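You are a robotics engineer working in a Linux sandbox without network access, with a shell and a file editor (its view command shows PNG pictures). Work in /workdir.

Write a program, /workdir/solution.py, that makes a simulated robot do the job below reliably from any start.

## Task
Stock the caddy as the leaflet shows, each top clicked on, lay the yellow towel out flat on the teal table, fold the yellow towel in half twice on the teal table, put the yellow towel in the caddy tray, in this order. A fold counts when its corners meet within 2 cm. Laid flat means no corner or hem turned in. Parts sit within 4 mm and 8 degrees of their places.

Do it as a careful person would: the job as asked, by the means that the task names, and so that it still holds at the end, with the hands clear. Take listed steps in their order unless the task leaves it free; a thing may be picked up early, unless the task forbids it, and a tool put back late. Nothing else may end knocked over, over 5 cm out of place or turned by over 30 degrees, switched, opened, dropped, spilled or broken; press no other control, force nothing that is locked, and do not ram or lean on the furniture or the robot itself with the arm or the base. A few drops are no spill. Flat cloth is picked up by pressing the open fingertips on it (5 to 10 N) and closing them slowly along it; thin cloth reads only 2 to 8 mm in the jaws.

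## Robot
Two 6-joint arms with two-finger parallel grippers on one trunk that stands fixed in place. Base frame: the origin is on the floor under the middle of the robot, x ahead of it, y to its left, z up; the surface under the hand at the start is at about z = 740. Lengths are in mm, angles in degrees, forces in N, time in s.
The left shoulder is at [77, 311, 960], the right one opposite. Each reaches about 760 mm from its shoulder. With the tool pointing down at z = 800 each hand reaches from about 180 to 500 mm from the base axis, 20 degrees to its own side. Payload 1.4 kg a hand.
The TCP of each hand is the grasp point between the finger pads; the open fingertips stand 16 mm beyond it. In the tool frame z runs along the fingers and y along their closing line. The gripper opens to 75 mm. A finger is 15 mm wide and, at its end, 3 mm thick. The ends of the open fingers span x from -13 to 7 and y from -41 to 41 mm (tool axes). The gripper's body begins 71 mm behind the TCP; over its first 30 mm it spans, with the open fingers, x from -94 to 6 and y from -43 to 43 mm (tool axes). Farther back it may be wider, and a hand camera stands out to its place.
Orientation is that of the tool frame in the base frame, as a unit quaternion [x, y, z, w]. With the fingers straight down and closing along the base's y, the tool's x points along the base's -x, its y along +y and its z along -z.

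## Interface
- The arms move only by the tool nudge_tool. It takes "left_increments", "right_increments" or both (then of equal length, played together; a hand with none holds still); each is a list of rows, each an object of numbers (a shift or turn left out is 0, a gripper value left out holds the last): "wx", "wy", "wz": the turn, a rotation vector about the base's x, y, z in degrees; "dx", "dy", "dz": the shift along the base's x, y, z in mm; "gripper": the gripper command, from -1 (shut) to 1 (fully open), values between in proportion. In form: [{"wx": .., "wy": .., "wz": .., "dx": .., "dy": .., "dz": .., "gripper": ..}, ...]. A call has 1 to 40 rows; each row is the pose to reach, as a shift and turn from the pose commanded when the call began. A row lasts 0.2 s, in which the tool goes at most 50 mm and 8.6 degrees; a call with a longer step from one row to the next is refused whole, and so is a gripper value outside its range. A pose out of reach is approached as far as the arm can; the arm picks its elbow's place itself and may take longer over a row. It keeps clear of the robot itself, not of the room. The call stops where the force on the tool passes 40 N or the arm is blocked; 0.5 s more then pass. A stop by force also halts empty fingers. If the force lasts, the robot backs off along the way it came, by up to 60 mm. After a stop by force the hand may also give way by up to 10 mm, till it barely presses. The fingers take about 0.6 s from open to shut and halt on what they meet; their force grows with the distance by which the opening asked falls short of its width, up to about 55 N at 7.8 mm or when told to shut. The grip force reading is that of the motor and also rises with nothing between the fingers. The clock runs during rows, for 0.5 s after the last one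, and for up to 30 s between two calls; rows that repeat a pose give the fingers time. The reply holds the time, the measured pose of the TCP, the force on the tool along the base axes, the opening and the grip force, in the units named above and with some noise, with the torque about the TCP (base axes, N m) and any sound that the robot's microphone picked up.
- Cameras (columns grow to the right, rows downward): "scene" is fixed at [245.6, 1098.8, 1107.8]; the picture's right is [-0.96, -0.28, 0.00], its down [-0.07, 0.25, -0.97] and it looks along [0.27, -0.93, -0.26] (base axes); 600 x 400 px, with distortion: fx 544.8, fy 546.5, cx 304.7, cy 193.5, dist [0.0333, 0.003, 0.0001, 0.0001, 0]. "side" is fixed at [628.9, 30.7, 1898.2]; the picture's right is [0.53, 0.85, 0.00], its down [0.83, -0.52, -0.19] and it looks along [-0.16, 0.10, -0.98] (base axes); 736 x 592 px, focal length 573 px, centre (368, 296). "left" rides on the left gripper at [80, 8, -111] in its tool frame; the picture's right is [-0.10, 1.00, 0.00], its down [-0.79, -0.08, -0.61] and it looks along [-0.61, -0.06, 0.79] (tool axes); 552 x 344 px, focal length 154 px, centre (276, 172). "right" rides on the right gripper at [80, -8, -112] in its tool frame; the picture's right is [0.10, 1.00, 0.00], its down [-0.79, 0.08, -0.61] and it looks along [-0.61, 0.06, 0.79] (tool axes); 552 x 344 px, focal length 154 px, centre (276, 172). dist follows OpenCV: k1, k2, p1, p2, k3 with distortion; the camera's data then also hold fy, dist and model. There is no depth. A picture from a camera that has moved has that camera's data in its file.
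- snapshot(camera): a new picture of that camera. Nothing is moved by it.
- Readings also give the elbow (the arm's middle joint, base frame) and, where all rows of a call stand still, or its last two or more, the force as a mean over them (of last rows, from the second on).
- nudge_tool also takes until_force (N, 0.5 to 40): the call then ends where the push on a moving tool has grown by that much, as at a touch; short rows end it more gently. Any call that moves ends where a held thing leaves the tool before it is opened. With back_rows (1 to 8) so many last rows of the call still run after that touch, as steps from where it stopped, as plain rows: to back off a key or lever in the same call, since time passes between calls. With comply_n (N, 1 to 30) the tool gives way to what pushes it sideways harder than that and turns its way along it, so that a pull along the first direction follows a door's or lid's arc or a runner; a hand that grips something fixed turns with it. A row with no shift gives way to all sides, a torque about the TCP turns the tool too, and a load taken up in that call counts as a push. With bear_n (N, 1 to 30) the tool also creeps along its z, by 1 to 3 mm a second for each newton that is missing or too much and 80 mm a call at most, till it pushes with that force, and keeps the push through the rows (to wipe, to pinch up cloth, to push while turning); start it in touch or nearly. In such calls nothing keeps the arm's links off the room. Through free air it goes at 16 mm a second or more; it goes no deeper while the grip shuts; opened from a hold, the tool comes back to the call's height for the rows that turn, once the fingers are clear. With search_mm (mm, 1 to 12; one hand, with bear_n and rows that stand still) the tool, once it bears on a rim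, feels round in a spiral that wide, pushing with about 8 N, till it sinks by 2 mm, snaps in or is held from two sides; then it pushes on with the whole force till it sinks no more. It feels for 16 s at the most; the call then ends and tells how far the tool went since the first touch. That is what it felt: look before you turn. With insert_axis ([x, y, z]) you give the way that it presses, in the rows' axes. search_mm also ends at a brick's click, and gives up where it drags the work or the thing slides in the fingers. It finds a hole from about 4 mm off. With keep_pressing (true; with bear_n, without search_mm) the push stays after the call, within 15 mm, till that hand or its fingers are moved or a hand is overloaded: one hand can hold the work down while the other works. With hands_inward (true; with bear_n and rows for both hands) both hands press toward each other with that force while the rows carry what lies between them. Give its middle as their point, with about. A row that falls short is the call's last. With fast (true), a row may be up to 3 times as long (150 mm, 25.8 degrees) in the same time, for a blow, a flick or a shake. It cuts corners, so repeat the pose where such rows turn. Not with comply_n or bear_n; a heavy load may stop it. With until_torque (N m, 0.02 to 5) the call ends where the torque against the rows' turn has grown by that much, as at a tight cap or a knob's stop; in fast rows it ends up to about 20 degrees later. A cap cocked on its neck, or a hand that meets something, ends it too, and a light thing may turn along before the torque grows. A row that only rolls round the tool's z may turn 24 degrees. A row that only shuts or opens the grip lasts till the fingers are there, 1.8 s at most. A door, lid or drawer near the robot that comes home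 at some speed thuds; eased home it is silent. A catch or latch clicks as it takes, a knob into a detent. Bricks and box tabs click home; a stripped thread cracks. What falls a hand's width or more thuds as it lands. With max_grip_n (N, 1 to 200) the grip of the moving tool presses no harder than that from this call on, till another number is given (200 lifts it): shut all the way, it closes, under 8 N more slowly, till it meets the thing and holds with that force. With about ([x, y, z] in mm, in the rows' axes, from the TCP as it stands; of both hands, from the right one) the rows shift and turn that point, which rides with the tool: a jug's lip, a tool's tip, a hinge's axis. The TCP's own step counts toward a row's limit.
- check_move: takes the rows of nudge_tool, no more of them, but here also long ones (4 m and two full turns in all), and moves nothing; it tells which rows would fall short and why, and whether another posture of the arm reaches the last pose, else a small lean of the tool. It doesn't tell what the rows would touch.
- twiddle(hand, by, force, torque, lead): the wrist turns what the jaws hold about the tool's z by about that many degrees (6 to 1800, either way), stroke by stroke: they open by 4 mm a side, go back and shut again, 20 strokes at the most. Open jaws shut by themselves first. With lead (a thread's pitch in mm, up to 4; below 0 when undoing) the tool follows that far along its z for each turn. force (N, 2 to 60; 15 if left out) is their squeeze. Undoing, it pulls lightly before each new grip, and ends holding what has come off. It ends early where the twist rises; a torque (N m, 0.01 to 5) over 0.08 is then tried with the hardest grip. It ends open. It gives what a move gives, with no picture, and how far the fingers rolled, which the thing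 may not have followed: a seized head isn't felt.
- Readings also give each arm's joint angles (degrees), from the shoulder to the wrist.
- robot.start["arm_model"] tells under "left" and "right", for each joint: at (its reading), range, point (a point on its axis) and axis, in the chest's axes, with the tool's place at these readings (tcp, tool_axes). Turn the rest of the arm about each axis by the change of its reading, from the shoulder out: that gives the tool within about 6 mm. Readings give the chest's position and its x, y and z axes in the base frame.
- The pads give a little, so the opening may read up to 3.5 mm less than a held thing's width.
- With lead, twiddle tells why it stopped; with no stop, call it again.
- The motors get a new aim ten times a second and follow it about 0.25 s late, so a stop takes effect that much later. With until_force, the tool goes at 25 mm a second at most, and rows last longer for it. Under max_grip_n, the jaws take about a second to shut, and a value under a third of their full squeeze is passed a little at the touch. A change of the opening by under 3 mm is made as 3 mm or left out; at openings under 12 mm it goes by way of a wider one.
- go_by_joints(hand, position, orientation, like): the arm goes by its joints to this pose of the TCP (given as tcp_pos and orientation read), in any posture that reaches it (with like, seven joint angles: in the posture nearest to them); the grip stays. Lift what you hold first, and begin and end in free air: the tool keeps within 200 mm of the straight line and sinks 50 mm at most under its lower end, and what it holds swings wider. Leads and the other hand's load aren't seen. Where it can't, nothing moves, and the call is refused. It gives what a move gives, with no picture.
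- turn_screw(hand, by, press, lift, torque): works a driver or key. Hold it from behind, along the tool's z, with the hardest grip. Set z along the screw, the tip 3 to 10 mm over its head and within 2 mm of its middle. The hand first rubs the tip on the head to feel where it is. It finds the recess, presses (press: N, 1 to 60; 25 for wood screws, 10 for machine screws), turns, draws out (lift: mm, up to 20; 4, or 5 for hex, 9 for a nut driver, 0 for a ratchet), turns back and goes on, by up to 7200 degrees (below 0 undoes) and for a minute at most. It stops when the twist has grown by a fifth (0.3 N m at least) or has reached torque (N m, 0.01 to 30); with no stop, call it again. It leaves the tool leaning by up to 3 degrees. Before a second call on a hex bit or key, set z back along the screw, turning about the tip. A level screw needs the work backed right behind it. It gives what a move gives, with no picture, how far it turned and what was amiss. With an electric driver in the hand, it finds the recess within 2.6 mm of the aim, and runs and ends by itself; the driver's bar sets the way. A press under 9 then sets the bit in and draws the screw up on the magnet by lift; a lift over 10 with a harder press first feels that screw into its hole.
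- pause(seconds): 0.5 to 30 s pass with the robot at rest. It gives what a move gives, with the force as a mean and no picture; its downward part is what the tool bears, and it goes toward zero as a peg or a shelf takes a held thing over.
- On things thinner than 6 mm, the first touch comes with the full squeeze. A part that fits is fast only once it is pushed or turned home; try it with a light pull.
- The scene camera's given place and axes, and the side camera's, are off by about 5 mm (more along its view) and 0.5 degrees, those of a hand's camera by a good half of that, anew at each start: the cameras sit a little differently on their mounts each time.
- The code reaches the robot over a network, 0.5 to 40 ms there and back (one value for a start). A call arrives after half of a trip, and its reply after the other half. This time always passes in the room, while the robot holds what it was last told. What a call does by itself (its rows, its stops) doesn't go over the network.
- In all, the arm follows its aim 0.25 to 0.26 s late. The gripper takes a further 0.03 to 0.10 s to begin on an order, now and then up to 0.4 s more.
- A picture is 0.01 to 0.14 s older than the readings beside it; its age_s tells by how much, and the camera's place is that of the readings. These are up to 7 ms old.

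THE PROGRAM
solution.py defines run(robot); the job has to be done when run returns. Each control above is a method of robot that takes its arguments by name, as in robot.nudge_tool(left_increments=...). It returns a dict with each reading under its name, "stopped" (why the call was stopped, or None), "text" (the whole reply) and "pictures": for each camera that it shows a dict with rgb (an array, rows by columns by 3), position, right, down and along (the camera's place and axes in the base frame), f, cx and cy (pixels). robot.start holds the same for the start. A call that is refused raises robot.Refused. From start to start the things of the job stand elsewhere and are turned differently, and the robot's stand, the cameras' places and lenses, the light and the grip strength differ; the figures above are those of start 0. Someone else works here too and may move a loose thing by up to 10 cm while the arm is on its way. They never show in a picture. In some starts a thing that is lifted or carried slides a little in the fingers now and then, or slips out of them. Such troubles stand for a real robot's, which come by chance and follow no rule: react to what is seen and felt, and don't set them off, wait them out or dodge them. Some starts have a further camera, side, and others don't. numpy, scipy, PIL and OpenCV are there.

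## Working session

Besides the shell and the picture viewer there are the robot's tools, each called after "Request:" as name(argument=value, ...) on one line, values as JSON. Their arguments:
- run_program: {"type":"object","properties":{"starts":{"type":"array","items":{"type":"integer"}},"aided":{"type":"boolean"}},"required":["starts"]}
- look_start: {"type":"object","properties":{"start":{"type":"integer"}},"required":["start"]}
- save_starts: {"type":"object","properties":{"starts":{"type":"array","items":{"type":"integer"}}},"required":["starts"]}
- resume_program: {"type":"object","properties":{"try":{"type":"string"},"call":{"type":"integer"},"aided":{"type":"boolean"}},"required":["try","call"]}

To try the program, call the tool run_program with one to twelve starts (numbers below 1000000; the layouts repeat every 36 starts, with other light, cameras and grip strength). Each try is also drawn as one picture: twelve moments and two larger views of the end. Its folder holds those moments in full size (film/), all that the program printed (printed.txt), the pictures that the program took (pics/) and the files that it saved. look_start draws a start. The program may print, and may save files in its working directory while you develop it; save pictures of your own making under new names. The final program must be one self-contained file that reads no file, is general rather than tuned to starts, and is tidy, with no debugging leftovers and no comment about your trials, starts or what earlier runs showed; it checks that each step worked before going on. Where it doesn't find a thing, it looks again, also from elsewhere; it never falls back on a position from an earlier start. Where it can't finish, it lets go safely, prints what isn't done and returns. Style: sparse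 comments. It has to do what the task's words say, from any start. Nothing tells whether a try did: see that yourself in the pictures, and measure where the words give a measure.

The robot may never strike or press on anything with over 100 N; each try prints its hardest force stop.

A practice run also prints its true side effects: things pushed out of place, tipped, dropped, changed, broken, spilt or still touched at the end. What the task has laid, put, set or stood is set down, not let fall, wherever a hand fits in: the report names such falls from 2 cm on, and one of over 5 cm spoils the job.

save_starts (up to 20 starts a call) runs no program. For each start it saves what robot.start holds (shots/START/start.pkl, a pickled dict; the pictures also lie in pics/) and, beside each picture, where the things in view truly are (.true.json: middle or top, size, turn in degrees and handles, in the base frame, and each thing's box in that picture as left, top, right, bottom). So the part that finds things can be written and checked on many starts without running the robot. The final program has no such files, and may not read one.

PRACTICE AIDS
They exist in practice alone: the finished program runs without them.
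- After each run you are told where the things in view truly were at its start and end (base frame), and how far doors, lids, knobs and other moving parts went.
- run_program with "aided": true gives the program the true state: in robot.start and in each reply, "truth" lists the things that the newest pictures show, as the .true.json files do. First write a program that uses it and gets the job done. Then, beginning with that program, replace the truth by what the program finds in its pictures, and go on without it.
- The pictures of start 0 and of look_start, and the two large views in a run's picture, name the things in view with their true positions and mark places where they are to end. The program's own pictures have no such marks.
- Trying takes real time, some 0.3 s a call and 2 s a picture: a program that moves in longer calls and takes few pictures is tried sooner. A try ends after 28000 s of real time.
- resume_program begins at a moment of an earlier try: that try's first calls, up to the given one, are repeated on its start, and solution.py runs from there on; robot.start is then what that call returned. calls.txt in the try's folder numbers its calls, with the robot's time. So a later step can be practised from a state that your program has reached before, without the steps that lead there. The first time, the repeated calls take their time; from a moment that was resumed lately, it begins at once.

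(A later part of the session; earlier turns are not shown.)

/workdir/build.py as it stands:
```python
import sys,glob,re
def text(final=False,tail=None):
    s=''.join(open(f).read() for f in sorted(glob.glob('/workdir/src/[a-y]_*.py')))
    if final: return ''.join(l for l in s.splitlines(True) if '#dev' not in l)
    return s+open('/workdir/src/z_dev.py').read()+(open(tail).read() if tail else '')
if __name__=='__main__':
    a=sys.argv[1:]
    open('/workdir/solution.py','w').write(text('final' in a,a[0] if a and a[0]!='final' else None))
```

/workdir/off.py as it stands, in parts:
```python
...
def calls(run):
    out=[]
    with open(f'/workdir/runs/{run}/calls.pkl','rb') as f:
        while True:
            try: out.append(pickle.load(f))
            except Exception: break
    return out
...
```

```bash
cd /workdir; for s in 22 0; do echo == $s; grep -v "caddy support" runs/008_start$s/notes.txt | cut -c1-230; done
```

```text
== 22
[21 28s 62r] survey caddy [422.7 153.3  -0. ] off [ 2.7 -1.7  0. ] leaflet [695.  220.    0.1] {'tin': array([410.2, -59.5]), 'cap': array([ 311.1, -178. ]), 'bottle': array([316.3, -52.2]), 'applicator': array([586.7, -85.3]), 'l
[21 28s 62r] direct bottle [8.8, 2.5, 5.0, 7.0]
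[24 37s 72r] look bottle 0.81 [ 0.5 -0.1] true-est [-0.1 -0.3  0. ] tilt 0
[26 39s 75r] look bottle 0.83 [ 0.4 -0.4] true-est [-0.1 -0.1  0. ] tilt 0
[29 43s 80r] shut bottle 38.50 [-0.4 -0.5 -2.1]
[30 43s 81r] held 0.81 [ 7.3  0.  50.7] true-est [-0.4  0.   0. ] tilt 0
[33 46s 87r] follow 0.88 [-0.4  0.1  1.4  1.1] true-est [-0.4 -0.  -1.8] tilt 1
[33 46s 87r] off 5.42 [ -2.    4.7 -32.4]
[35 48s 90r] follow 0.83 [-0.2  0.1  1.3  1.2] true-est [ 0.4  0.3 -1.9] tilt 0
[35 48s 90r] off 1.38 [  1.1   1.  -15.7]
[37 49s 92r] follow 0.79 [-0.1 -0.   1.2  0.8] true-est [ 0.1  0.1 -1.3] tilt 0
[37 49s 92r] off 1.39 [  1.1  -0.4 -15.1]
[39 50s 94r] follow 0.81 [-0.1 -0.   1.2  1.5] true-est [ 0.2  0.4 -1.3] tilt 0
[39 50s 94r] off 1.01 [ -0.5  -1.1 -19.1]
[41 51s 96r] follow 0.84 [-0.2  0.   1.2  1.4] true-est [ 0.2  0.6 -1.4] tilt 0
[41 51s 96r] off 0.82 [ -0.4  -0.9 -17.3]
[43 52s 99r] follow 0.79 [-0.1 -0.1  1.2  1.4] true-est [ 0.2  0.4 -2.3] tilt 0
[43 52s 99r] off 2.15 [ -0.1  -2.  -16.1]
[45 53s 101r] follow 0.84 [-0.4  0.   1.3  1.3] true-est [-0.  -0.3 -1.8] tilt 0
[45 53s 101r] off 1.63 [ -1.3  -0.7 -18.5]
[47 56s 105r] peck [0. 0.] [-0.6 -0.6  0.1] depth 12.70 [-0.4  1.5  0. ]
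[48 57s 107r] push 4 [ 0.2 -0.  -4.2] [ 3.1 -1.6  2. ] [ 0.4 -0.2  0.1] 38.50 []
[49 58s 110r] push 8 [-0.3  0.2 -5.5] [-0.5  2.1  3.2] [ 0.4 -0.1  0.2] 38.50 []
[52 63s 116r] placed bottle [-1.3 -1.7 -4.6] true-est [-0.8  0.1 -4. ] tilt 0
[52 63s 117r] direct cap [5.0, 7.0]
[54 67s 121r] look cap 0.98 [-0.4  0.2] true-est [1.1 0.6 0. ] tilt 0
[56 68s 123r] look cap 1.00 [-0.8  0.3] true-est [1.5 0.4 0. ] tilt 0
[59 72s 128r] shut cap 21.40 [ 0.8  0.4 -1.8]
[60 72s 128r] held 0.91 [ 2.  -0.1 18.5] true-est [2.6 0.1 0. ] tilt 0
[63 77s 140r] follow 0.91 [-0.5  0.1  0.4 -0.3] true-est [-0.   0.7 -0.8] tilt 0
[63 77s 140r] off 3.45 [ -1.6   2.9 -32. ]
[65 78s 143r] follow 0.91 [-0.5  0.   0.4 -0.2] true-est [ 0.2 -0.6 -0.8] tilt 0
[65 78s 143r] off 0.87 [ -0.4   0.6 -24.1]
[67 79s 146r] follow 0.91 [-0.5 -0.   0.4 -0.2] true-est [-0.5 -0.  -0.6] tilt 0
[67 79s 146r] off 1.99 [  1.8  -0.7 -18.9]
[69 80s 149r] follow 0.91 [-0.5  0.   0.4 -0.2] true-est [ 0.3 -0.1 -0.4] tilt 0
[69 80s 149r] off 0.47 [ -0.3   0.2 -21.7]
[70 82s 153r] peck [0. 0.] [-4.3  2.3  1.7] depth 15.00 [ 0.  -0.4  1.5]
[71 84s 156r] push 4 [ 3.7 -3.2 -1.7] [ 4.3 -1.6  5. ] [-0.3 -0.4 -0.4] 21.40 []
[72 85s 159r] push 8 [ 3.7 -3.1 -1.8] [ 3.5 -1.7  7.4] [-0.5 -0.6 -0. ] 21.40 []
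[73 86s 161r] push 12 [ 2.1 -2.2 -4.6] [ 1.3 -1.2  9.8] [-0.3 -0.3 -0. ] 21.40 []
[74 88s 164r] push 16 [ 1.8 -1.8 -5.1] [-5.   2.  12.8] [-0.1 -0.1 -0.1] 21.40 []
[75 89s 168r] push 20 [ 1.1 -1.7 -6. ] [ 1.  -0.7 17.2] [-0.2 -0.1 -0.3] 21.40 []
[76 90s 171r] push 24 [-0.4 -0.7 -8.7] [ 0.5 -0.8 20.9] [ 0.1  0.3 -0.3] 21.40 []
[77 92s 174r] push 28 [-0.8 -0.8 -9.9] [-0.4  0.1 24.7] [ 0.2  0.7 -0.3] 21.40 []
[78 93s 178r] push 32 [ -2.2   0.1 -14.9] [-0.6  0.7 27.3] [ 0.6  1.3 -0.3] 21.40 []
[81 98s 188r] placed cap [ -4.1   3.3 -14.8] true-est [ 1.3 -0.1 -2.3] tilt 0
[81 98s 188r] direct applicator []
[81 98s 190r] relay applicator right [586.4 -85.6] [308.2 -80. ] 25.00
[84 108s 201r] look applicator 1.00 [0.1 0.1] true-est [-0.8  0.7  0. ] tilt 0
[86 109s 203r] look applicator 1.00 [ 0.2 -0. ] true-est [-0.9  0.7  0. ] tilt 0
[89 113s 209r] shut applicator 46.40 [-0.5 -0.5 -3.8]
[90 113s 210r] held 0.72 [ 7.   0.4 29.4] true-est [-1.   0.7  0. ] tilt 0
[93 117s 220r] follow 0.67 [ 0.6  0.1 -0.6 -0.9] true-est [-1.5 -2.  -0.2] tilt 1
[94 119s 224r] set down [-0.5 -1.5  0.9]
[95 123s 229r] direct applicator [np.float64(53.1), np.float64(60.4), np.float64(49.7), np.float64(49.6)]
[98 131s 240r] look applicator 0.98 [-0.5 -1. ] true-est [-0.2 -0.1  0. ] tilt 0
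[100 132s 242r] look applicator 0.98 [ 0.1 -0.2] true-est [0.3 0.6 0. ] tilt 0
[103 137s 249r] shut applicator 46.40 [-0.8  0.2 -0.2]
[104 137s 250r] held 0.88 [ 9.8 -0.2 32.2] true-est [0.3 0.9 0. ] tilt 0
[107 140s 259r] follow 0.98 [ 0.7  0.  -0.5  0.2] true-est [-1.6  1.7 -0. ] tilt 1
[107 140s 259r] off 4.47 [  0.9   4.1 -33.5]
[109 142s 263r] follow 0.92 [ 0.6  0.  -0.7  0.1] true-est [-0.9  1.8  1.1] tilt 0
[109 142s 263r] off 0.76 [ -0.5  -0.6 -17.5]
[110 144s 268r] peck [0. 0.] [ 0.3 -0.6  6.4] depth 12.70 [ 2.  -2.  -0.1]
[111 145s 270r] push 4 [-0.7  0.1 -4.5] [ 2.1 -0.1  2.6] [-0.1  0.3 -0.2] 46.40 []
[112 146s 273r] push 8 [-0.6  0.7 -5.2] [ 1.7 -2.1  7.2] [-0.1  0.4 -0.3] 46.40 []
[115 151s 281r] placed applicator [ 0.8  0.6 -5.1] true-est [-0.9  1.  -4. ] tilt 0
[115 151s 281r] direct grip []
[115 151s 282r] relay grip right [ 338.3 -280.7] [308.4 -65. ] 0.00
[118 158s 292r] look grip 1.00 [-0.2 -0.2] true-est [1.3 1.9 0. ] tilt 0
[120 159s 296r] look grip 1.00 [ 0.  -0.1] true-est [1.1 2.  0. ] tilt 0
[122 162s 303r] shut grip 28.30 [-1.9 -0.2 -1.2]
[123 162s 304r] held 0.93 [-2.7  0.2 23.9] true-est [1.1 2.2 0. ] tilt 0
[126 166s 310r] follow 0.93 [ 0.2  0.1 -0.6 -0.5] true-est [1.  0.8 0.9] tilt 0
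[127 168s 313r] set down [ 1.1  1.2 -0.4]
[128 171s 318r] direct grip [10.5, np.float64(17.6), 6.8, 7.0]
[131 179s 328r] look grip 1.00 [2.2 2.2] true-est [0.6 0.8 0. ] tilt 0
[133 181s 330r] look grip 1.00 [2.3 2. ] true-est [0.5 1.  0. ] tilt 0
[135 184s 334r] shut grip 27.70 [ 1.   0.7 -1.8]
[136 184s 335r] held 0.91 [ 6.2  0.1 23.8] true-est [ 0.3 -0.   0. ] tilt 0
[139 187s 340r] follow 0.88 [-0.9 -0.1  0.9  0.4] true-est [ 0.1  0.2 -0.6] tilt 1
[139 187s 340r] off 4.33 [ -2.4   3.2 -30.6]
[141 189s 343r] follow 0.74 [-0.8 -0.   1.   0.3] true-est [-0.6  0.3 -1. ] tilt 0
[141 189s 343r] off 0.86 [  0.8  -0.5 -15. ]
[143 190s 346r] follow 0.74 [-0.6 -0.1  0.7  0.2] true-est [-0.6  0.4 -0.5] tilt 0
[143 190s 346r] off 1.08 [  0.9  -0.6 -13.9]
[145 191s 348r] follow 0.76 [-0.7 -0.   1.   0.4] true-est [-0.1  0.5 -0.8] tilt 0
[145 191s 348r] off 0.55 [  0.2   0.4 -14.8]
[146 193s 351r] peck [0. 0.] [-0.9  0.7  2.8] depth 10.00 [-1.3  0.7  2.3]
[147 194s 353r] push 4 [ 1.3  0.  -3.3] [ 1.2 -1.6  2.7] [ 0.3  0.5 -0.1] 27.70 []
[148 196s 355r] push 8 [ 0.4 -0.2 -4.1] [ 0.9 -0.1  7.5] [ 0.2  0.4 -0.2] 27.70 []
[149 197s 358r] push 12 [ 0.1  1.  -5.6] [ 1.  -1.8 11.6] [ 0.4  0.6 -0.1] 27.70 []
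[150 198s 360r] push 16 [-0.8  0.6 -6.1] [-1.2  0.4 14.5] [ 0.5  0.8 -0.1] 27.70 []
[151 200s 362r] push 20 [-1.5  0.8 -7.6] [ 0.9 -0.9 17.1] [ 0.5  0.9 -0.1] 27.70 []
[152 201s 365r] push 24 [-3.8  1.6 -9.6] [-0.2 -0.1 22.1] [ 0.7  1.2 -0.2] 27.70 []
[153 202s 367r] push 28 [ -4.8   2.2 -10.8] [ 0.3 -0.5 25. ] [ 0.9  1.5 -0.1] 27.70 []
[154 204s 369r] push 32 [ -6.6   3.9 -15.9] [ 0.   0.  27.3] [ 1.2  2.2 -0.1] 27.70 []
[157 208s 374r] placed grip [ -0.7   1.1 -15.4] true-est [-0.2  1.3 -4. ] tilt 0
[157 208s 375r] direct tin [np.float64(39.3), np.float64(31.3), np.float64(33.8), np.float64(35.8)]
[159 210s 378r] look tin 0.83 [-0.4 -0.2] true-est [-0.5  0.6  0. ] tilt 0
[161 212s 380r] look tin 0.80 [-0.  0.] true-est [-0.9  0.3  0. ] tilt 0
[163 215s 383r] shut tin 50.60 [-1.3 -0.3 -0.6]
[164 215s 384r] held 0.90 [ 3.3 -0.4 35.2] true-est [0.2 1.  0. ] tilt 0
[167 218s 390r] follow 0.93 [ 0.4  0.  -4.7  0.1] true-est [-0.8  1.1  0.2] tilt 2
[167 218s 390r] off 5.24 [ -0.3   4.8 -29.8]
[169 220s 393r] follow 0.78 [-0.1 -0.   0.8  1.4] true-est [ 0.4 -0.4 -0.9] tilt 1
[169 220s 393r] off 0.60 [  0.4   0.5 -17.2]
[170 222s 396r] peck [0. 0.] [-0.3  0.8  3.7] depth 12.70 [-1.5  0.7 -0.8]
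[171 223s 399r] push 4 [ 0.7 -0.3 -3.5] [ 0.8 -1.   2.7] [-0.2  0.  -0.1] 50.20 []
[172 224s 401r] push 8 [-0.2  0.4 -4.3] [-0.3 -1.4  4.4] [-0.2  0.  -0. ] 50.20 []
[175 229s 406r] placed tin [ 0.1  0.8 -3.7] true-est [ 0.1  1.  -4. ] tilt 0
[175 229s 407r] direct lid []
[175 229s 407r] relay lid right [ 596.1 -195.8] [308. -80.] 25.00
[178 237s 419r] look lid 0.91 [ 0. -0.] true-est [-1.   1.4 -0.5] tilt 0
[180 239s 421r] look lid 0.87 [ 0. -0.] true-est [-1.   1.4 -0.5] tilt 0
[182 242s 426r] shut lid 57.40 [ 0.3 -0.2 -0.9]
[183 242s 427r] held 0.95 [ 2.7  0.1 18.2] true-est [-1.   2.4  0.5] tilt 0
[186 246s 437r] follow 0.76 [-0.   0.  -0.3 -1. ] true-est [-0.9  0.3 -1.1] tilt 0
[187 248s 441r] set down [-2.1 -3.1  1.7]
[188 251s 446r] direct lid [1.8, 2.5, 5.0, 7.0]
[191 259s 458r] look lid 1.00 [-0.6 -0.4] true-est [-0.3 -0.1 -0.5] tilt 0
[193 261s 462r] look lid 1.00 [-0.2  0.1] true-est [ 0.   0.4 -0.5] tilt 0
[195 264s 467r] shut lid 57.40 [-0.2  0.7 -2.6]
[196 264s 468r] held 0.94 [-1.8  0.1 15.2] true-est [-0.1  0.2  0.5] tilt 0
[199 267s 476r] follow 0.84 [-0.4 -0.1  0.7 -0.4] true-est [ 0.2  0.3 -1.4] tilt 0
[199 267s 476r] off 0.69 [  0.5  -0.4 -24.5]
[201 268s 480r] follow 0.97 [-0.5 -0.   0.6 -0.6] true-est [-0.2 -0.3 -0.5] tilt 1
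[201 268s 480r] off 2.80 [ -1.8   1.9 -20.6]
[203 269s 484r] follow 0.92 [-0.4 -0.1  0.3 -0.7] true-est [ 0.2  0.7 -0.9] tilt 0
[203 269s 484r] off 1.81 [  1.5   0.8 -12.4]
[205 270s 487r] follow 0.89 [-0.5 -0.   0.4 -0.7] true-est [ 0.2  0.2 -0.6] tilt 0
[205 270s 487r] off 0.79 [  0.4  -0.6 -12.9]
[206 272s 492r] peck [0. 0.] [-0.1  0.1 -0.2] depth 9.00 [1.3 0.1 0.5]
[207 273s 495r] push 4 [-0.3 -0.5 -3.8] [ 1.6 -0.8  3.3] [ 0.2  0.  -0.1] 57.40 []
[208 275s 500r] push 8 [ 0.4  0.1 -3.9] [ 1.7 -2.7  5.3] [0.4 0.1 0. ] 57.40 []
[209 276s 503r] push 12 [-0.2 -0.4 -5.1] [-0.8 -0.6  9.8] [0.4 0.1 0. ] 57.40 []
[210 277s 507r] push 16 [-0.5 -0.1 -6.7] [ 2.1 -1.5 13.2] [0.3 0.  0. ] 57.40 []
[211 279s 511r] push 20 [ 0.1  0.3 -6.5] [ 1.7 -2.3 17.4] [0.4 0.1 0.1] 57.40 []
[212 280s 515r] push 24 [-0.1 -0.  -7.2] [ 1.4 -1.  21.1] [ 0.4 -0.1 -0. ] 57.40 []
[213 281s 518r] push 28 [-1.3  0.  -8.1] [ 0.7 -0.9 24.2] [0.5 0.  0. ] 57.40 []
[214 283s 522r] push 32 [-2.5  1.1 -9.7] [-0.8  0.9 27.2] [0.9 0.5 0. ] 57.40 []
[217 287s 530r] placed lid [ 0.6  0.6 -9.2] true-est [-0.5  1.  -5.2] tilt 0
== 0
[21 27s 55r] survey caddy [416.1 305.6  -0. ] off [-3.9  0.6  0. ] leaflet [630.  460.   -0.1] {'tin': array([378.9, 108.6]), 'cap': array([362.3, -45. ]), 'bottle': array([516.4, 111.7]), 'applicator': array([650. , 172.3]), 'lid
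[21 27s 55r] direct bottle [8.8, 2.5, 5.0, 7.0]
[23 35s 64r] look bottle 0.77 [0.6 0. ] true-est [-1.  -0.1  0. ] tilt 0
[25 36s 66r] look bottle 0.81 [-0.1 -0.1] true-est [-0.3 -0.   0. ] tilt 0
[27 40s 70r] shut bottle 38.90 [ 0.5 -0.1  0.1]
[28 40s 71r] held 0.66 [ 8.1 -0.  53.8] true-est [-1.4 -0.2  0. ] tilt 0
[31 42s 77r] follow 0.73 [-0.1 -0.1 -1.4 -0.3] true-est [-1.6  0.4  1.4] tilt 1
[31 42s 77r] off 2.51 [ -1.7  -0.8 -29.9]
[33 44s 80r] follow 0.74 [ 0.1 -0.2 -1.3 -0.2] true-est [-0.6  0.3  1.5] tilt 0
[33 44s 80r] off 1.88 [  1.4  -0.7 -18.9]
[35 45s 82r] follow 0.73 [-0.  -0.1 -1.4 -0. ] true-est [-1.2  0.3  0.8] tilt 0
[35 45s 82r] off 0.27 [ -0.2   0.2 -17.6]
[36 47s 85r] peck [0. 0.] [-0.   0.8  2. ] depth 12.70 [-1.   1.2 -0.4]
[37 48s 87r] push 4 [ 0.9  0.1 -3.9] [1.7 0.4 1.4] [0.2 0.3 0.1] 38.90 []
[38 50s 89r] push 8 [ 0.1  0.4 -4.9] [2.1 0.4 5.4] [0.2 0.2 0. ] 38.90 []
[41 55s 95r] placed bottle [-0.1 -0.2 -4.2] true-est [-1.  0. -4.] tilt 0
[41 55s 95r] direct cap [0.0, 2.5, 5.0, 7.0]
[44 60s 102r] look cap 0.93 [-0.5 -0.4] true-est [0.4 1.2 0. ] tilt 0
[46 62s 104r] look cap 0.94 [-0.1 -0.1] true-est [0.1 0.9 0. ] tilt 0
[48 64s 108r] shut cap 21.80 [ 0.   1.  -2.3]
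[49 64s 109r] held 0.91 [-1.9 -0.3 17. ] true-est [-0.   0.6  0. ] tilt 0
[52 69s 117r] follow 0.95 [ 0.  -0.1  0.1 -0. ] true-est [-0.4  0.1 -0.1] tilt 1
[52 69s 117r] off 2.69 [ -2.3  -0.8 -32.6]
[54 70s 120r] follow 0.95 [ 0.1 -0.   0.  -0.1] true-est [-0.6  0.   0.5] tilt 0
[54 70s 120r] off 0.86 [  0.3  -0.8 -21.2]
[56 71s 122r] follow 0.95 [ 0.1 -0.   0.  -0.1] true-est [-0.7  0.3 -0.1] tilt 0
[56 71s 122r] off 0.56 [  0.1  -0.5 -19.8]
[57 73s 125r] peck [0. 0.] [-0.2 -0.5  2.1] depth 15.00 [-1.7 -0.1  1.3]
[58 74s 128r] push 4 [-0.  -0.3 -2.2] [-8.3  2.2  1.8] [-0.   0.3 -0.1] 21.80 []
[59 76s 130r] push 8 [ 0.3  0.2 -2.3] [ 2.8 -1.   8.5] [-0.2 -0.1  0. ] 21.80 []
[60 77s 133r] push 12 [-0.  -0.2 -4.1] [-1.6  0.8 10.8] [-0.1  0.2 -0.1] 21.80 []
[61 78s 137r] push 16 [-0.3  0.1 -5. ] [-4.9  2.9 13.7] [ 0.   0.2 -0.1] 21.80 []
[62 80s 139r] push 20 [ 0.   0.5 -5.3] [-4.4  2.1 17.2] [-0.1 -0.   0. ] 21.80 []
[63 81s 143r] push 24 [-0.3 -0.  -6. ] [-0.1  0.2 22.6] [0.  0.1 0.1] 21.80 []
[64 82s 147r] push 28 [-0.3 -0.3 -6.8] [-1.   1.4 25.9] [-0.   0.4  0.1] 21.80 []
[65 84s 150r] push 32 [-1.6  0.4 -8.2] [-0.1  0.7 28.7] [-0.   0.8  0.3] 21.80 []
[68 88s 158r] placed cap [-0.6 -1.4 -7.8] true-est [-0.8 -0.2 -2.3] tilt 0
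[68 88s 158r] direct applicator []
[68 88s 159r] relay applicator left [650.5 172.1] [362.4  -5. ] 48.00
[70 92s 164r] look applicator 0.73 [-0.1 -0. ] true-est [-1.9  0.4  0. ] tilt 0
[72 94s 167r] look applicator 0.80 [-0.2 -0.1] true-est [-1.6  0.5  0. ] tilt 0
[75 98s 172r] shut applicator 46.50 [-0.8  0.3 -3.1]
[76 98s 173r] held 0.73 [15.2 -0.7 25.8] true-est [-0.9 -0.7  0. ] tilt 0
[79 102s 182r] follow 0.89 [ 0.4 -0.   0.1  0.1] true-est [ 0.1  1.9 -0.4] tilt 2
[80 104s 186r] set down [-1.1  0.1 -0.6]
[81 108s 189r] direct applicator [inf, np.float64(53.7), np.float64(51.2), np.float64(50.9)]
[83 110s 193r] look applicator 0.98 [ 0.2 -0.3] true-est [-0.1  0.8  0. ] tilt 0
[85 111s 196r] look applicator 0.86 [-0.  -0.1] true-est [-0.3  1.1  0. ] tilt 0
[88 115s 202r] shut applicator 46.50 [ 0.5 -0.7 -1.3]
[89 115s 204r] held 0.87 [10.  -0.5 30.6] true-est [-0.5  1.2  0. ] tilt 0
[92 119s 211r] follow 0.89 [ 0.8 -0.1 -0.6  0.2] true-est [-1.6  0.7  0.2] tilt 1
[92 119s 211r] off 3.45 [ -3.    1.3 -31.4]
[142 186s 367r] peck [0. 0.] [-2.6 -0.2  5.1] depth 12.70 [0.8 0.3 1.3]
[143 188s 369r] push 4 [-1.4 -0.3 -2.7] [1.4 0.4 2.7] [-0.  -0.3 -0.2] 45.90 []
[144 189s 372r] push 8 [-1.4 -0.4 -2.7] [0.9 0.8 7.7] [-0.1 -0.3 -0.1] 45.90 []
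[147 194s 377r] placed applicator [-1.8 -1.  -1.9] true-est [-0.9 -0.  -4. ] tilt 0
[147 194s 377r] direct grip [np.float64(19.5), np.float64(19.3), 5.0, 7.0]
[149 196s 380r] look grip 1.00 [ 0.5 -0.5] true-est [-0.2  0.8  0. ] tilt 0
[151 197s 383r] look grip 0.95 [ 0.4 -0.3] true-est [-0.1  0.7  0. ] tilt 0
[154 201s 388r] shut grip 28.10 [-1.7  0.3 -3.2]
[155 201s 389r] held 0.59 [ 4.   0.3 22.9] true-est [-1.2 -0.2  0. ] tilt 0
[158 204s 395r] follow 0.79 [-0.8 -0.4  0.4  0.4] true-est [-0.6 -0.5 -0.2] tilt 1
[158 204s 395r] off 2.81 [ -1.3   2.3 -28.8]
[160 206s 397r] follow 0.73 [-0.7 -0.4  0.4  0.6] true-est [-0.4 -0.  -0.4] tilt 0
[160 206s 397r] off 0.85 [ -0.4   0.7 -16. ]
[162 207s 399r] follow 0.76 [-0.9 -0.4  0.3  0.4] true-est [ 0.1 -0.6 -0.6] tilt 1
[162 207s 399r] off 0.93 [ -0.   -0.9 -14.3]
[164 208s 402r] follow 0.67 [-0.9 -0.3  0.5  0.5] true-est [ 0.2 -0.5 -0.5] tilt 1
[164 208s 402r] off 0.87 [  0.1  -0.8 -14.1]
[166 209s 405r] follow 0.70 [-1.  -0.3  0.5  0.5] true-est [-0.4 -0.6 -0.5] tilt 1
[166 209s 405r] off 1.09 [  0.5  -0.9 -14. ]
[168 210s 408r] follow 0.70 [-0.8 -0.4  0.4  0.5] true-est [-0.3 -0.4  0.5] tilt 1
[168 210s 408r] off 1.17 [  0.6  -0.9 -14.2]
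[170 211s 410r] follow 0.81 [-0.8 -0.4  0.5  0.5] true-est [ 0.2 -0.3 -0.3] tilt 1
[170 211s 410r] off 1.40 [ -0.8   1.1 -15.9]
[172 214s 416r] peck [0. 0.] [-4.5  1.4  5.4] depth 10.00 [-4.8  1.5  2. ]
[173 215s 419r] push 4 [ 0.6 -0.2  5.2] [ 1.3 -0.3  6.9] [ 0.4  0.  -0.1] 28.10 []
[174 216s 421r] push 8 [0.5 0.3 5. ] [-2.1  0.3  8.9] [ 0.2 -0.5 -0.1] 28.10 []
[175 218s 424r] push 12 [-0.3 -0.4  4. ] [-1.1  1.9 11.8] [ 0.3 -0.5 -0. ] 28.10 []
[176 219s 426r] push 16 [0.  0.1 3.7] [-1.8  0.8 16.8] [ 0.2 -0.6 -0.2] 28.10 []
[177 220s 429r] push 20 [-1.2 -0.2  3. ] [-0.9  0.6 20.4] [ 0.1 -0.2 -0.1] 28.10 []
[178 222s 433r] push 24 [-3.5  0.1  0.9] [-1.5  0.3 24.7] [ 0.4  0.2 -0.2] 28.10 []
[179 223s 436r] push 28 [-6.1  1.  -2.9] [-1.9  0.5 26.5] [ 0.6  0.9 -0.2] 28.10 []
[180 224s 439r] push 32 [-6.7  0.5 -3.2] [-0.7  0.6 29.8] [ 0.4  1.1 -0.3] 28.10 []
[183 229s 448r] placed grip [-4.7  1.1 -2.8] true-est [-77.2   7.4 -32. ] tilt 85
[183 229s 448r] direct tin [np.float64(37.6), np.float64(36.6), np.float64(36.7), np.float64(38.0)]
[185 231s 453r] look tin 0.84 [-0.3 -0.2] true-est [-0.3  1.   0. ] tilt 0
[187 232s 456r] look tin 0.85 [-0.  -0.3] true-est [-0.7  1.2  0. ] tilt 0
[189 236s 461r] shut tin 50.80 [-0.4  0.8 -0.9]
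[190 236s 463r] held 0.88 [ 2.7 -1.  34.6] true-est [-0.   1.7  0. ] tilt 0
[193 239s 470r] follow 0.90 [-0.9  0.1 -0.   0.5] true-est [ 0.5  0.4 -0.4] tilt 1
[193 239s 470r] off 3.31 [ -2.8   0.2 -30.4]
[195 240s 474r] follow 0.95 [-0.9  0.2  0.3  1.1] true-est [ 0.2 -0.1 -0.1] tilt 1
[195 240s 474r] off 3.80 [ -3.1  -0.8 -24.8]
[197 241s 478r] follow 0.90 [-1.   0.1  0.5  1.1] true-est [ 0.3 -0.1  0.1] tilt 1
[197 241s 478r] off 5.77 [ -5.    0.3 -24.5]
[199 242s 482r] follow 0.90 [-1.1  0.1  0.4  1.1] true-est [ 0.3 -0.1  0.5] tilt 1
[199 242s 482r] off 5.88 [ -5.2   0.5 -24.1]
[201 244s 486r] follow 0.90 [-1.1  0.1  0.4  1.2] true-est [-0.1  0.1  0.7] tilt 1
[201 244s 486r] off 6.27 [ -5.6   0.7 -24. ]
[203 245s 491r] follow 0.93 [-0.9  0.1 -0.   1.6] true-est [0.3 0.8 0.5] tilt 1
[203 245s 491r] off 6.97 [ -6.1   1.3 -23.6]
[205 246s 495r] follow 0.93 [-1.3  0.2  0.9  1.5] true-est [ 0.2  0.8 -0.3] tilt 1
[205 246s 495r] off 7.40 [ -6.3   1.5 -23.5]
[209 251s 507r] peck [0. 0.] [ 20.3 -19.7   9.1] depth 12.70 [-1.   0.8 31.7]
[210 252s 510r] stopped: stopped in row 4 (left hand): the force on the tool passed its limit at 41 N (the readings are from after the stop); the commanded pose is now the measured one
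[210 252s 510r] push 4 [ 4.3 -2.2 17. ] [1.9 0.1 6. ] [-3.7 -1.7  0.5] 50.80 []
[213 257s 519r] placed tin [ 19.  -20.4  16.3] true-est [ 18. -94.  -6.] tilt 90
[213 257s 519r] direct lid []
[213 257s 520r] relay lid right [600.  -18.3] [406.5  55. ] 32.00
[216 266s 533r] look lid 0.92 [-0.1 -0. ] true-est [-1.7  1.4 -0.5] tilt 0
[218 268s 536r] look lid 0.91 [-0. -0.] true-est [-1.5  1.3 -0.5] tilt 0
[220 271s 541r] shut lid 56.80 [ 0.7 -1.5 -0.8]
[221 271s 542r] held 0.81 [ 3.4  0.1 17.8] true-est [-0.5  0.5  0.5] tilt 0
[224 274s 549r] follow 0.44 [-0.1  0.   0.4 -2.1] true-est [-0.5  0.6 -1.1] tilt 0
[225 276s 553r] set down [-0.7 -1.8  1.4]
[226 279s 558r] direct lid [0.0, 2.5, 5.0, 7.0]
[229 287s 568r] look lid 0.89 [0.6 0.4] true-est [ 0.2  0.5 -0.5] tilt 0
[231 289s 571r] look lid 0.86 [0.2 0. ] true-est [-0.4  0.7 -0.5] tilt 0
[233 292s 575r] shut lid 57.80 [-1.5 -0.7 -1.4]
[234 292s 577r] held 0.87 [-1.9 -0.2 16.8] true-est [-0.2  0.9  0.5] tilt 0
[237 296s 585r] follow 0.87 [-0.8  0.1  0.4 -0.8] true-est [-0.8 -0.1  0.3] tilt 1
[237 296s 585r] off 1.41 [ -1.1   0.1 -26.1]
[239 297s 588r] follow 0.95 [-0.7  0.2  0.5 -0.2] true-est [ 0.2 -0.5 -0.8] tilt 0
[239 297s 588r] off 1.21 [  0.6  -1.  -13.1]
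[241 298s 591r] follow 0.95 [-0.7  0.1  0.5 -0.1] true-est [ 0.4  0.1 -0.8] tilt 0
[241 298s 591r] off 0.81 [  0.6  -0.4 -13.1]
[243 299s 593r] follow 0.89 [-0.4  0.1 -0.1 -0.5] true-est [-0.7  0.3 -0.5] tilt 0
[243 299s 593r] off 0.27 [ -0.1  -0.2 -13.4]
[244 301s 597r] peck [0. 0.] [-0.4  0.5  3.1] depth 9.00 [-0.3 -0.4  0.2]
[245 302s 599r] push 4 [-0.5  0.2 -4.5] [-0.2  0.8  1.4] [-0.1 -0.1  0.1] 57.80 []
[246 304s 602r] push 8 [-1.7  0.  -9.9] [-0.5  1.   0.9] [0.  0.2 0.1] 57.80 []
[247 305s 604r] push 12 [ -3.2   0.7 -15.8] [-1.2  0.2  1.2] [-0.1  0.4  0.1] 57.80 []
[248 306s 607r] push 16 [ -2.6   0.2 -16.5] [-0.5  0.   4.7] [-0.1  0.5  0.4] 57.80 []
[249 308s 610r] push 20 [ -2.4   0.4 -16.9] [ 2.1 -0.3  8.8] [-0.   0.4  0.4] 57.80 []
[250 309s 613r] push 24 [ -2.7  -0.3 -16.9] [-0.1  0.5 12.3] [-0.1  0.4  0.3] 57.80 []
[251 310s 616r] push 28 [ -2.9  -0.5 -17.8] [-1.6  0.7 17. ] [0.  0.4 0.2] 57.80 []
[252 312s 620r] push 32 [ -2.4   0.5 -18.2] [ 1.1 -0.1 19.3] [-0.   0.3  0.3] 57.80 []
[255 316s 627r] placed lid [ -0.2  -0.3 -17.1] true-est [ -3.7  -1.3 -16.2] tilt 4
```

```bash
cd /workdir; grep "caddy support" runs/008_start0/notes.txt | head -30; cat > t19.py <<'E'
from off import *
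import re,collections
cnt=collections.Counter(); keys=collections.Counter()
for s in (22,0,4,18,27,3):
    c=calls(f'008_start{s}')
    for i,(n,a,r) in enumerate(c):
        for k in r: keys[k]+=1
        t=r.get('text','')
        for l in t.splitlines():
            l2=re.sub(r'[-\d.]+','#',l)[:110]
            cnt[l2]+=1
        for k in r:
            if 'sound' in k or 'hear' in k: print(s,i,k,r[k])
for k,v in cnt.most_common(60): print(v,k)
print(keys)
E
python3 t19.py | tail -90
```

```text
[31 42s 77r] caddy support 28 43
[33 44s 79r] caddy support 29 41
[35 45s 82r] caddy support 27 40
[52 69s 117r] caddy support 38 53
[54 70s 120r] caddy support 39 52
[56 71s 122r] caddy support 36 52
[92 119s 211r] caddy support 15 48
[94 120s 214r] caddy support 12 48
[102 131s 241r] caddy support 12 49
[110 142s 270r] caddy support 13 49
[118 153s 300r] caddy support 12 49
[126 164s 326r] caddy support 13 49
[134 175s 348r] caddy support 13 49
[158 204s 395r] caddy support 27 51
[160 206s 397r] caddy support 26 47
[162 207s 399r] caddy support 28 49
[164 208s 402r] caddy support 27 49
[166 209s 405r] caddy support 27 49
[168 210s 408r] caddy support 25 49
[170 211s 410r] caddy support 26 46
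[193 239s 470r] caddy support 28 41
[195 240s 474r] caddy support 28 40
[197 241s 478r] caddy support 27 41
[199 242s 482r] caddy support 26 40
[201 244s 486r] caddy support 27 41
[203 245s 491r] caddy support 28 40
[205 246s 495r] caddy support 25 40
[237 296s 585r] caddy support 38 67
[239 297s 588r] caddy support 38 61
[241 298s 591r] caddy support 33 61
22 73 heard snap
22 151 heard snap
22 210 heard snap
0 60 heard snap
4 85 heard snap
4 237 heard snap
18 63 heard snap
18 167 heard snap
27 78 heard snap
934 time: #
934 left_tcp_pos: [#, #, #]
934 left_orientation: [#, #, #, #]
934 left_contact_force: [#, #, #]
934 left_ft_torque: [#, #, #]
934 left_grip_width: #
934 left_gripper_force: #
934 left_joint angles: [#, #, #, #, #, #, #]
934 left_elbow: [#, #, #]
934 right_tcp_pos: [#, #, #]
934 right_orientation: [#, #, #, #]
934 right_contact_force: [#, #, #]
934 right_ft_torque: [#, #, #]
934 right_grip_width: #
934 right_gripper_force: #
934 right_joint angles: [#, #, #, #, #, #, #]
934 right_elbow: [#, #, #]
934 chest position: [#, #, #]
934 chest axes: [[#, #, #], [#, #, #], [#, #, #]]
876 left joints allow a turn about the tool's z of: [#, #]
428 taken
186 stops so far: #, the hardest at # N
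94 right joints allow a turn about the tool's z of: [#, #]
41 left_mean force: [#, #, #]
41 right_mean force: [#, #, #]
13 left hand out of reach, approached as far as the arm can: row # (row #: the arm would meet the robot's body; s
9 heard: snap
5 stopped in row # (left hand): the force on the tool passed its limit at # N (the readings are from after the s
1 stopped in row # (left hand): the arm was blocked; the commanded pose is now the measured one
Counter({'stopped': 1362, 'text': 1362, 'truth': 1362, 'pictures': 1362, 'time': 934, 'left_tcp_pos': 934, 'left_orientation': 934, 'left_contact_force': 934, 'left_ft_torque': 934, 'left_grip_width': 934, 'left_gripper_force': 934, 'left_joint angles': 934, 'left_elbow': 934, 'right_tcp_pos': 934, 'right_orientation': 934, 'right_contact_force': 934, 'right_ft_torque': 934, 'right_grip_width': 934, 'right_gripper_force': 934, 'right_joint angles': 934, 'right_elbow': 934, 'chest position': 934, 'chest axes': 934, "left joints allow a turn about the tool's z of": 876, 'taken': 428, 'stops so far': 186, "right joints allow a turn about the tool's z of": 94, 'left_mean force': 41, 'right_mean force': 41, 'left hand out of reach, approached as far as the arm can': 13, 'heard': 9, 'arm_model': 6, 'stopped in row 4 (left hand)': 3, 'stopped in row 2 (left hand)': 2, 'stopped in row 6 (left hand)': 1})
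```

```bash
cd /workdir; for s in 4 18 27; do echo == $s; grep -E "peck|push|placed|stopped|shut|held" runs/008_start$s/notes.txt | awk '/shut (grip)/{p=1} /shut (tin|lid|cap|bottle|applicator)/{p=0} p' | cut -c1-200; done; grep -E "^\[(8[2-7]|23[4-9]) " runs/008_start4/notes.txt | cut -c1-200;  grep -E "^\[(6[0-5]|16[4-9]) " runs/008_start18/notes.txt | cut -c1-200; grep -E "^\[(7[5-9]) " runs/008_start27/notes.txt | cut -c1-200
```

```text
== 4
[164 204s 366r] shut grip 28.10 [ 0.4 -0.7 -2.3]
[165 204s 367r] held 0.81 [11.9 -0.3 19.2] true-est [-0.1  0.4  0. ] tilt 0
[177 220s 388r] shut grip 28.10 [-0.5  0.3 -1.1]
[178 220s 388r] held 0.94 [ 6.4 -0.4 24.2] true-est [-1.   1.3  0. ] tilt 1
[186 228s 402r] peck [0. 0.] [-2.7  0.3  4.5] depth 10.00 [1.1 0.  3.6]
[187 229s 404r] push 4 [ 0.2 -0.1  4.1] [ 2.8 -1.2  7.3] [ 0.   0.2 -0.1] 28.10 []
[188 230s 406r] push 8 [ 0.1 -1.1  3.4] [-4.9  1.6 11.2] [-0.1  0.2 -0.2] 28.10 []
[189 232s 408r] push 12 [ 0.2 -0.6  2.8] [ 0.4 -0.5 14.6] [-0.2  0.2 -0.2] 28.10 []
[190 233s 411r] push 16 [-0.3 -0.5  1.7] [-1.2 -0.2 19. ] [-0.2  0.3 -0.1] 28.10 []
[191 234s 413r] push 20 [-1.6 -0.9  0.8] [-0.8  0.4 22. ] [-0.2  0.3 -0.2] 28.10 []
[192 236s 416r] push 24 [-4.9  0.4 -1.9] [-1.   0.6 23.8] [-0.   1.1 -0.2] 28.10 []
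[193 237s 419r] stopped: stopped in row 4 (left hand): the force on the tool passed its limit at 40 N (the readings are from after the stop); the commanded pose is now the measured one
[193 237s 419r] push 28 [-8.2  2.5 -4.7] [0.4 0.  1.2] [ 0.5  1.8 -0. ] 27.70 []
[196 241s 428r] placed grip [-2.5  1.4 -4.2] true-est [-3.5  4.   0. ] tilt 25
== 18
[106 126s 242r] shut grip 27.80 [-0.1  0.4 -1.2]
[107 126s 243r] held 0.97 [ 6.2 -0.4 24.1] true-est [0.1 1.5 0. ] tilt 0
[115 133s 262r] peck [0. 0.] [-4.   1.2  5.1] depth 10.00 [-4.2  0.3  2.2]
[116 134s 265r] push 4 [0.1 0.7 4.3] [ 1.  -0.2  7.5] [0.  0.5 0.1] 27.80 []
[117 136s 268r] push 8 [-0.2  0.4  3.5] [-2.  -0.8 10.3] [0.1 0.1 0.1] 27.80 []
[118 137s 272r] push 12 [-0.6  1.7  2.6] [-1.2 -0.3 14.4] [0.2 0.  0.1] 27.80 []
[119 138s 275r] push 16 [-1.6  2.   1.6] [-3.6 -0.3 17.7] [0.5 0.2 0.1] 27.80 []
[120 140s 278r] push 20 [-2.6  2.8  0.9] [-0.7 -0.9 21.1] [0.6 0.3 0.2] 27.80 []
[121 141s 280r] push 24 [-5.6  2.9 -1.9] [-2.   0.  24.3] [0.6 1.1 0.1] 27.80 []
[122 142s 283r] push 28 [-7.9  2.6 -5.4] [-1.5 -0.2 25.7] [0.7 1.7 0. ] 27.80 []
[123 144s 287r] stopped: stopped in row 4 (left hand): the force on the tool passed its limit at 40 N (the readings are from after the stop); the commanded pose is now the measured one
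[123 144s 287r] push 32 [-7.1  1.8 -2.9] [ 0.7 -0.1  5.7] [0.4 1.6 0.3] 27.80 []
[126 149s 296r] placed grip [-4.   1.7 -2. ] true-est [-5.2  2.2  0. ] tilt 27
== 27
[120 150s 289r] shut grip 27.90 [ 0.8  0.2 -1.4]
[121 150s 290r] held 0.94 [ 6.7 -0.5 23.6] true-est [-0.2  1.5  0. ] tilt 0
[138 163s 322r] peck [0. 0.] [-4.5  1.1  5.2] depth 10.00 [-2.2  0.1  1.5]
[139 164s 325r] push 4 [-0.4  0.8  4.7] [ 0.7 -1.5  6.2] [ 0.3  0.4 -0. ] 27.90 []
[140 165s 327r] push 8 [-0.9  0.6  3.6] [-0.3  0.5  8.2] [ 0.2  0.2 -0.1] 27.90 []
[141 167s 329r] push 12 [-0.8  0.6  3.3] [-1.1 -0.6 12.1] [ 0.2  0.1 -0.1] 27.90 []
[142 168s 331r] push 16 [-1.5  0.9  2.2] [-2.5 -0.4 15.4] [ 0.3  0.1 -0. ] 27.90 []
[143 169s 333r] push 20 [-1.4  1.6  2.2] [ 0.2 -0.2 20.1] [0.3 0.1 0.1] 27.90 []
[144 171s 336r] push 24 [-4.1  1.6  0.1] [-0.6  0.7 23.2] [ 0.4  0.5 -0.1] 27.90 []
[145 172s 338r] push 28 [-7.   2.  -4.7] [-0.9 -0.4 26.2] [ 0.5  1.3 -0.1] 27.90 []
[146 173s 340r] push 32 [-7.9  2.4 -5.8] [-0.1 -0.9 28.9] [ 0.7  1.5 -0.1] 27.90 []
[149 178s 346r] placed grip [-4.1  1.6 -5. ] true-est [-69.   -3.8 -32. ] tilt 83
[82 108s 190r] peck [0. 0.] [-2.6  0.8 -0. ] depth 15.00 [ 1.5 -0.2  0.6]
[83 109s 192r] push 4 [ 1.2  0.7 -2.2] [ 2.  -0.5  4. ] [-0.3  0.1  0.1] 22.00 []
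[84 111s 195r] push 8 [ 1.5  0.3 -2.9] [-3.2  1.3  7.8] [-0.4  0.2  0.1] 22.00 []
[85 112s 198r] push 12 [ 1.3  0.5 -4.4] [ 0.7 -0.7 12.2] [-0.4  0.1  0. ] 22.00 []
[86 113s 200r] push 16 [ 1.   0.7 -5.3] [ 0.8 -1.5 15.2] [-0.3  0.1  0.1] 22.00 []
[87 115s 203r] push 20 [ 0.6 -0.  -6.6] [ 0.7 -0.4 19.4] [-0.3  0.2  0. ] 22.00 []
[234 286s 532r] push 4 [-0.3  0.1 -2.8] [ 1.2 -0.3  1.7] [-0.   0.1 -0.5] 57.20 []
[235 287s 535r] push 8 [-0.4  0.5 -4.5] [ 2.9 -1.1  2.4] [ 0.3  0.  -0.2] 57.20 []
[236 288s 539r] push 12 [-1.2  0.8 -5.8] [-0.9  0.8  5.4] [ 0.1  0.2 -0.1] 57.20 []
[237 290s 543r] push 16 [-1.9 -0.5 -7.5] [-1.5  1.6  9.4] [ 0.2  0.2 -0.4] 57.20 []
[238 291s 546r] push 20 [-2.6  0.2 -8.2] [ 3.2 -0.5 12. ] [-0.1  0.8 -0.4] 57.20 []
[239 292s 550r] push 24 [-3.3 -0.2 -8.9] [ 2.6 -0.3 17. ] [-0.1  0.8 -0.4] 57.20 []
[60 75s 136r] peck [0. 0.] [-1.8 -0.9  5.8] depth 15.00 [-5.1  0.5 -0.3]
[61 76s 139r] push 4 [ 0.9  0.8 -1.2] [ 5.  -0.2  4.1] [ 0.2 -0.   0.1] 21.60 []
[62 78s 143r] push 8 [ 0.8  0.3 -2.3] [-1.6  0.7  6.7] [ 0.3 -0.1  0.1] 21.60 []
[63 79s 146r] push 12 [ 0.9  0.8 -4.2] [-1.5  0.8  9.1] [ 0.5 -0.3  0.1] 21.60 []
[64 80s 149r] push 16 [ 1.   1.1 -5.2] [ 0.9  1.3 12.6] [ 0.6 -0.2  0.1] 21.60 []
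[65 82s 152r] push 20 [ 0.9  0.8 -5.7] [-2.9 -0.3 15.4] [ 0.7 -0.2 -0.2] 21.60 []
[164 193s 372r] push 8 [-0.1  0.9 -4.2] [1.7 0.4 3.5] [0.3 0.1 0. ] 57.70 []
[165 195s 375r] push 12 [-1.8  1.6 -5.4] [-1.4 -0.7  7.5] [0.4 0.4 0.1] 57.70 []
[166 196s 378r] push 16 [-4.2  1.5 -8. ] [ 1.3 -0.3  7.3] [0.7 0.8 0. ] 57.70 []
[167 197s 381r] push 20 [ -4.8   2.3 -10.1] [-1.3 -1.2 10.2] [0.8 1.1 0.1] 57.70 []
[168 199s 383r] push 24 [ -5.1   2.7 -10.4] [ 1.7 -0.9 13.1] [1.1 1.1 0.1] 57.70 []
[169 200s 387r] push 28 [ -7.6   3.3 -11.8] [ 2.2 -1.6 17.3] [1.1 1.5 0. ] 57.70 []
[75 98s 180r] peck [0. 0.] [-3.   0.7  3. ] depth 15.00 [-2.5  0.4 -0.5]
[76 99s 183r] push 4 [ 2.4  0.6 -2.6] [ 3.3 -0.3  4.1] [ 0.1 -0.5 -0.1] 21.70 []
[77 101s 187r] push 8 [ 2.  -0.2 -3.6] [ 2.4 -0.8  6.2] [ 0.1 -0.7 -0.2] 21.70 []
[78 102s 189r] push 12 [ 2.3 -0.3 -4.9] [ 3.9  0.  11.3] [ 0.  -0.8 -0.2] 21.70 []
[79 103s 193r] push 16 [ 1.9  0.1 -6.5] [-1.3  0.  14. ] [ 0.2 -0.5 -0.1] 21.70 []
```

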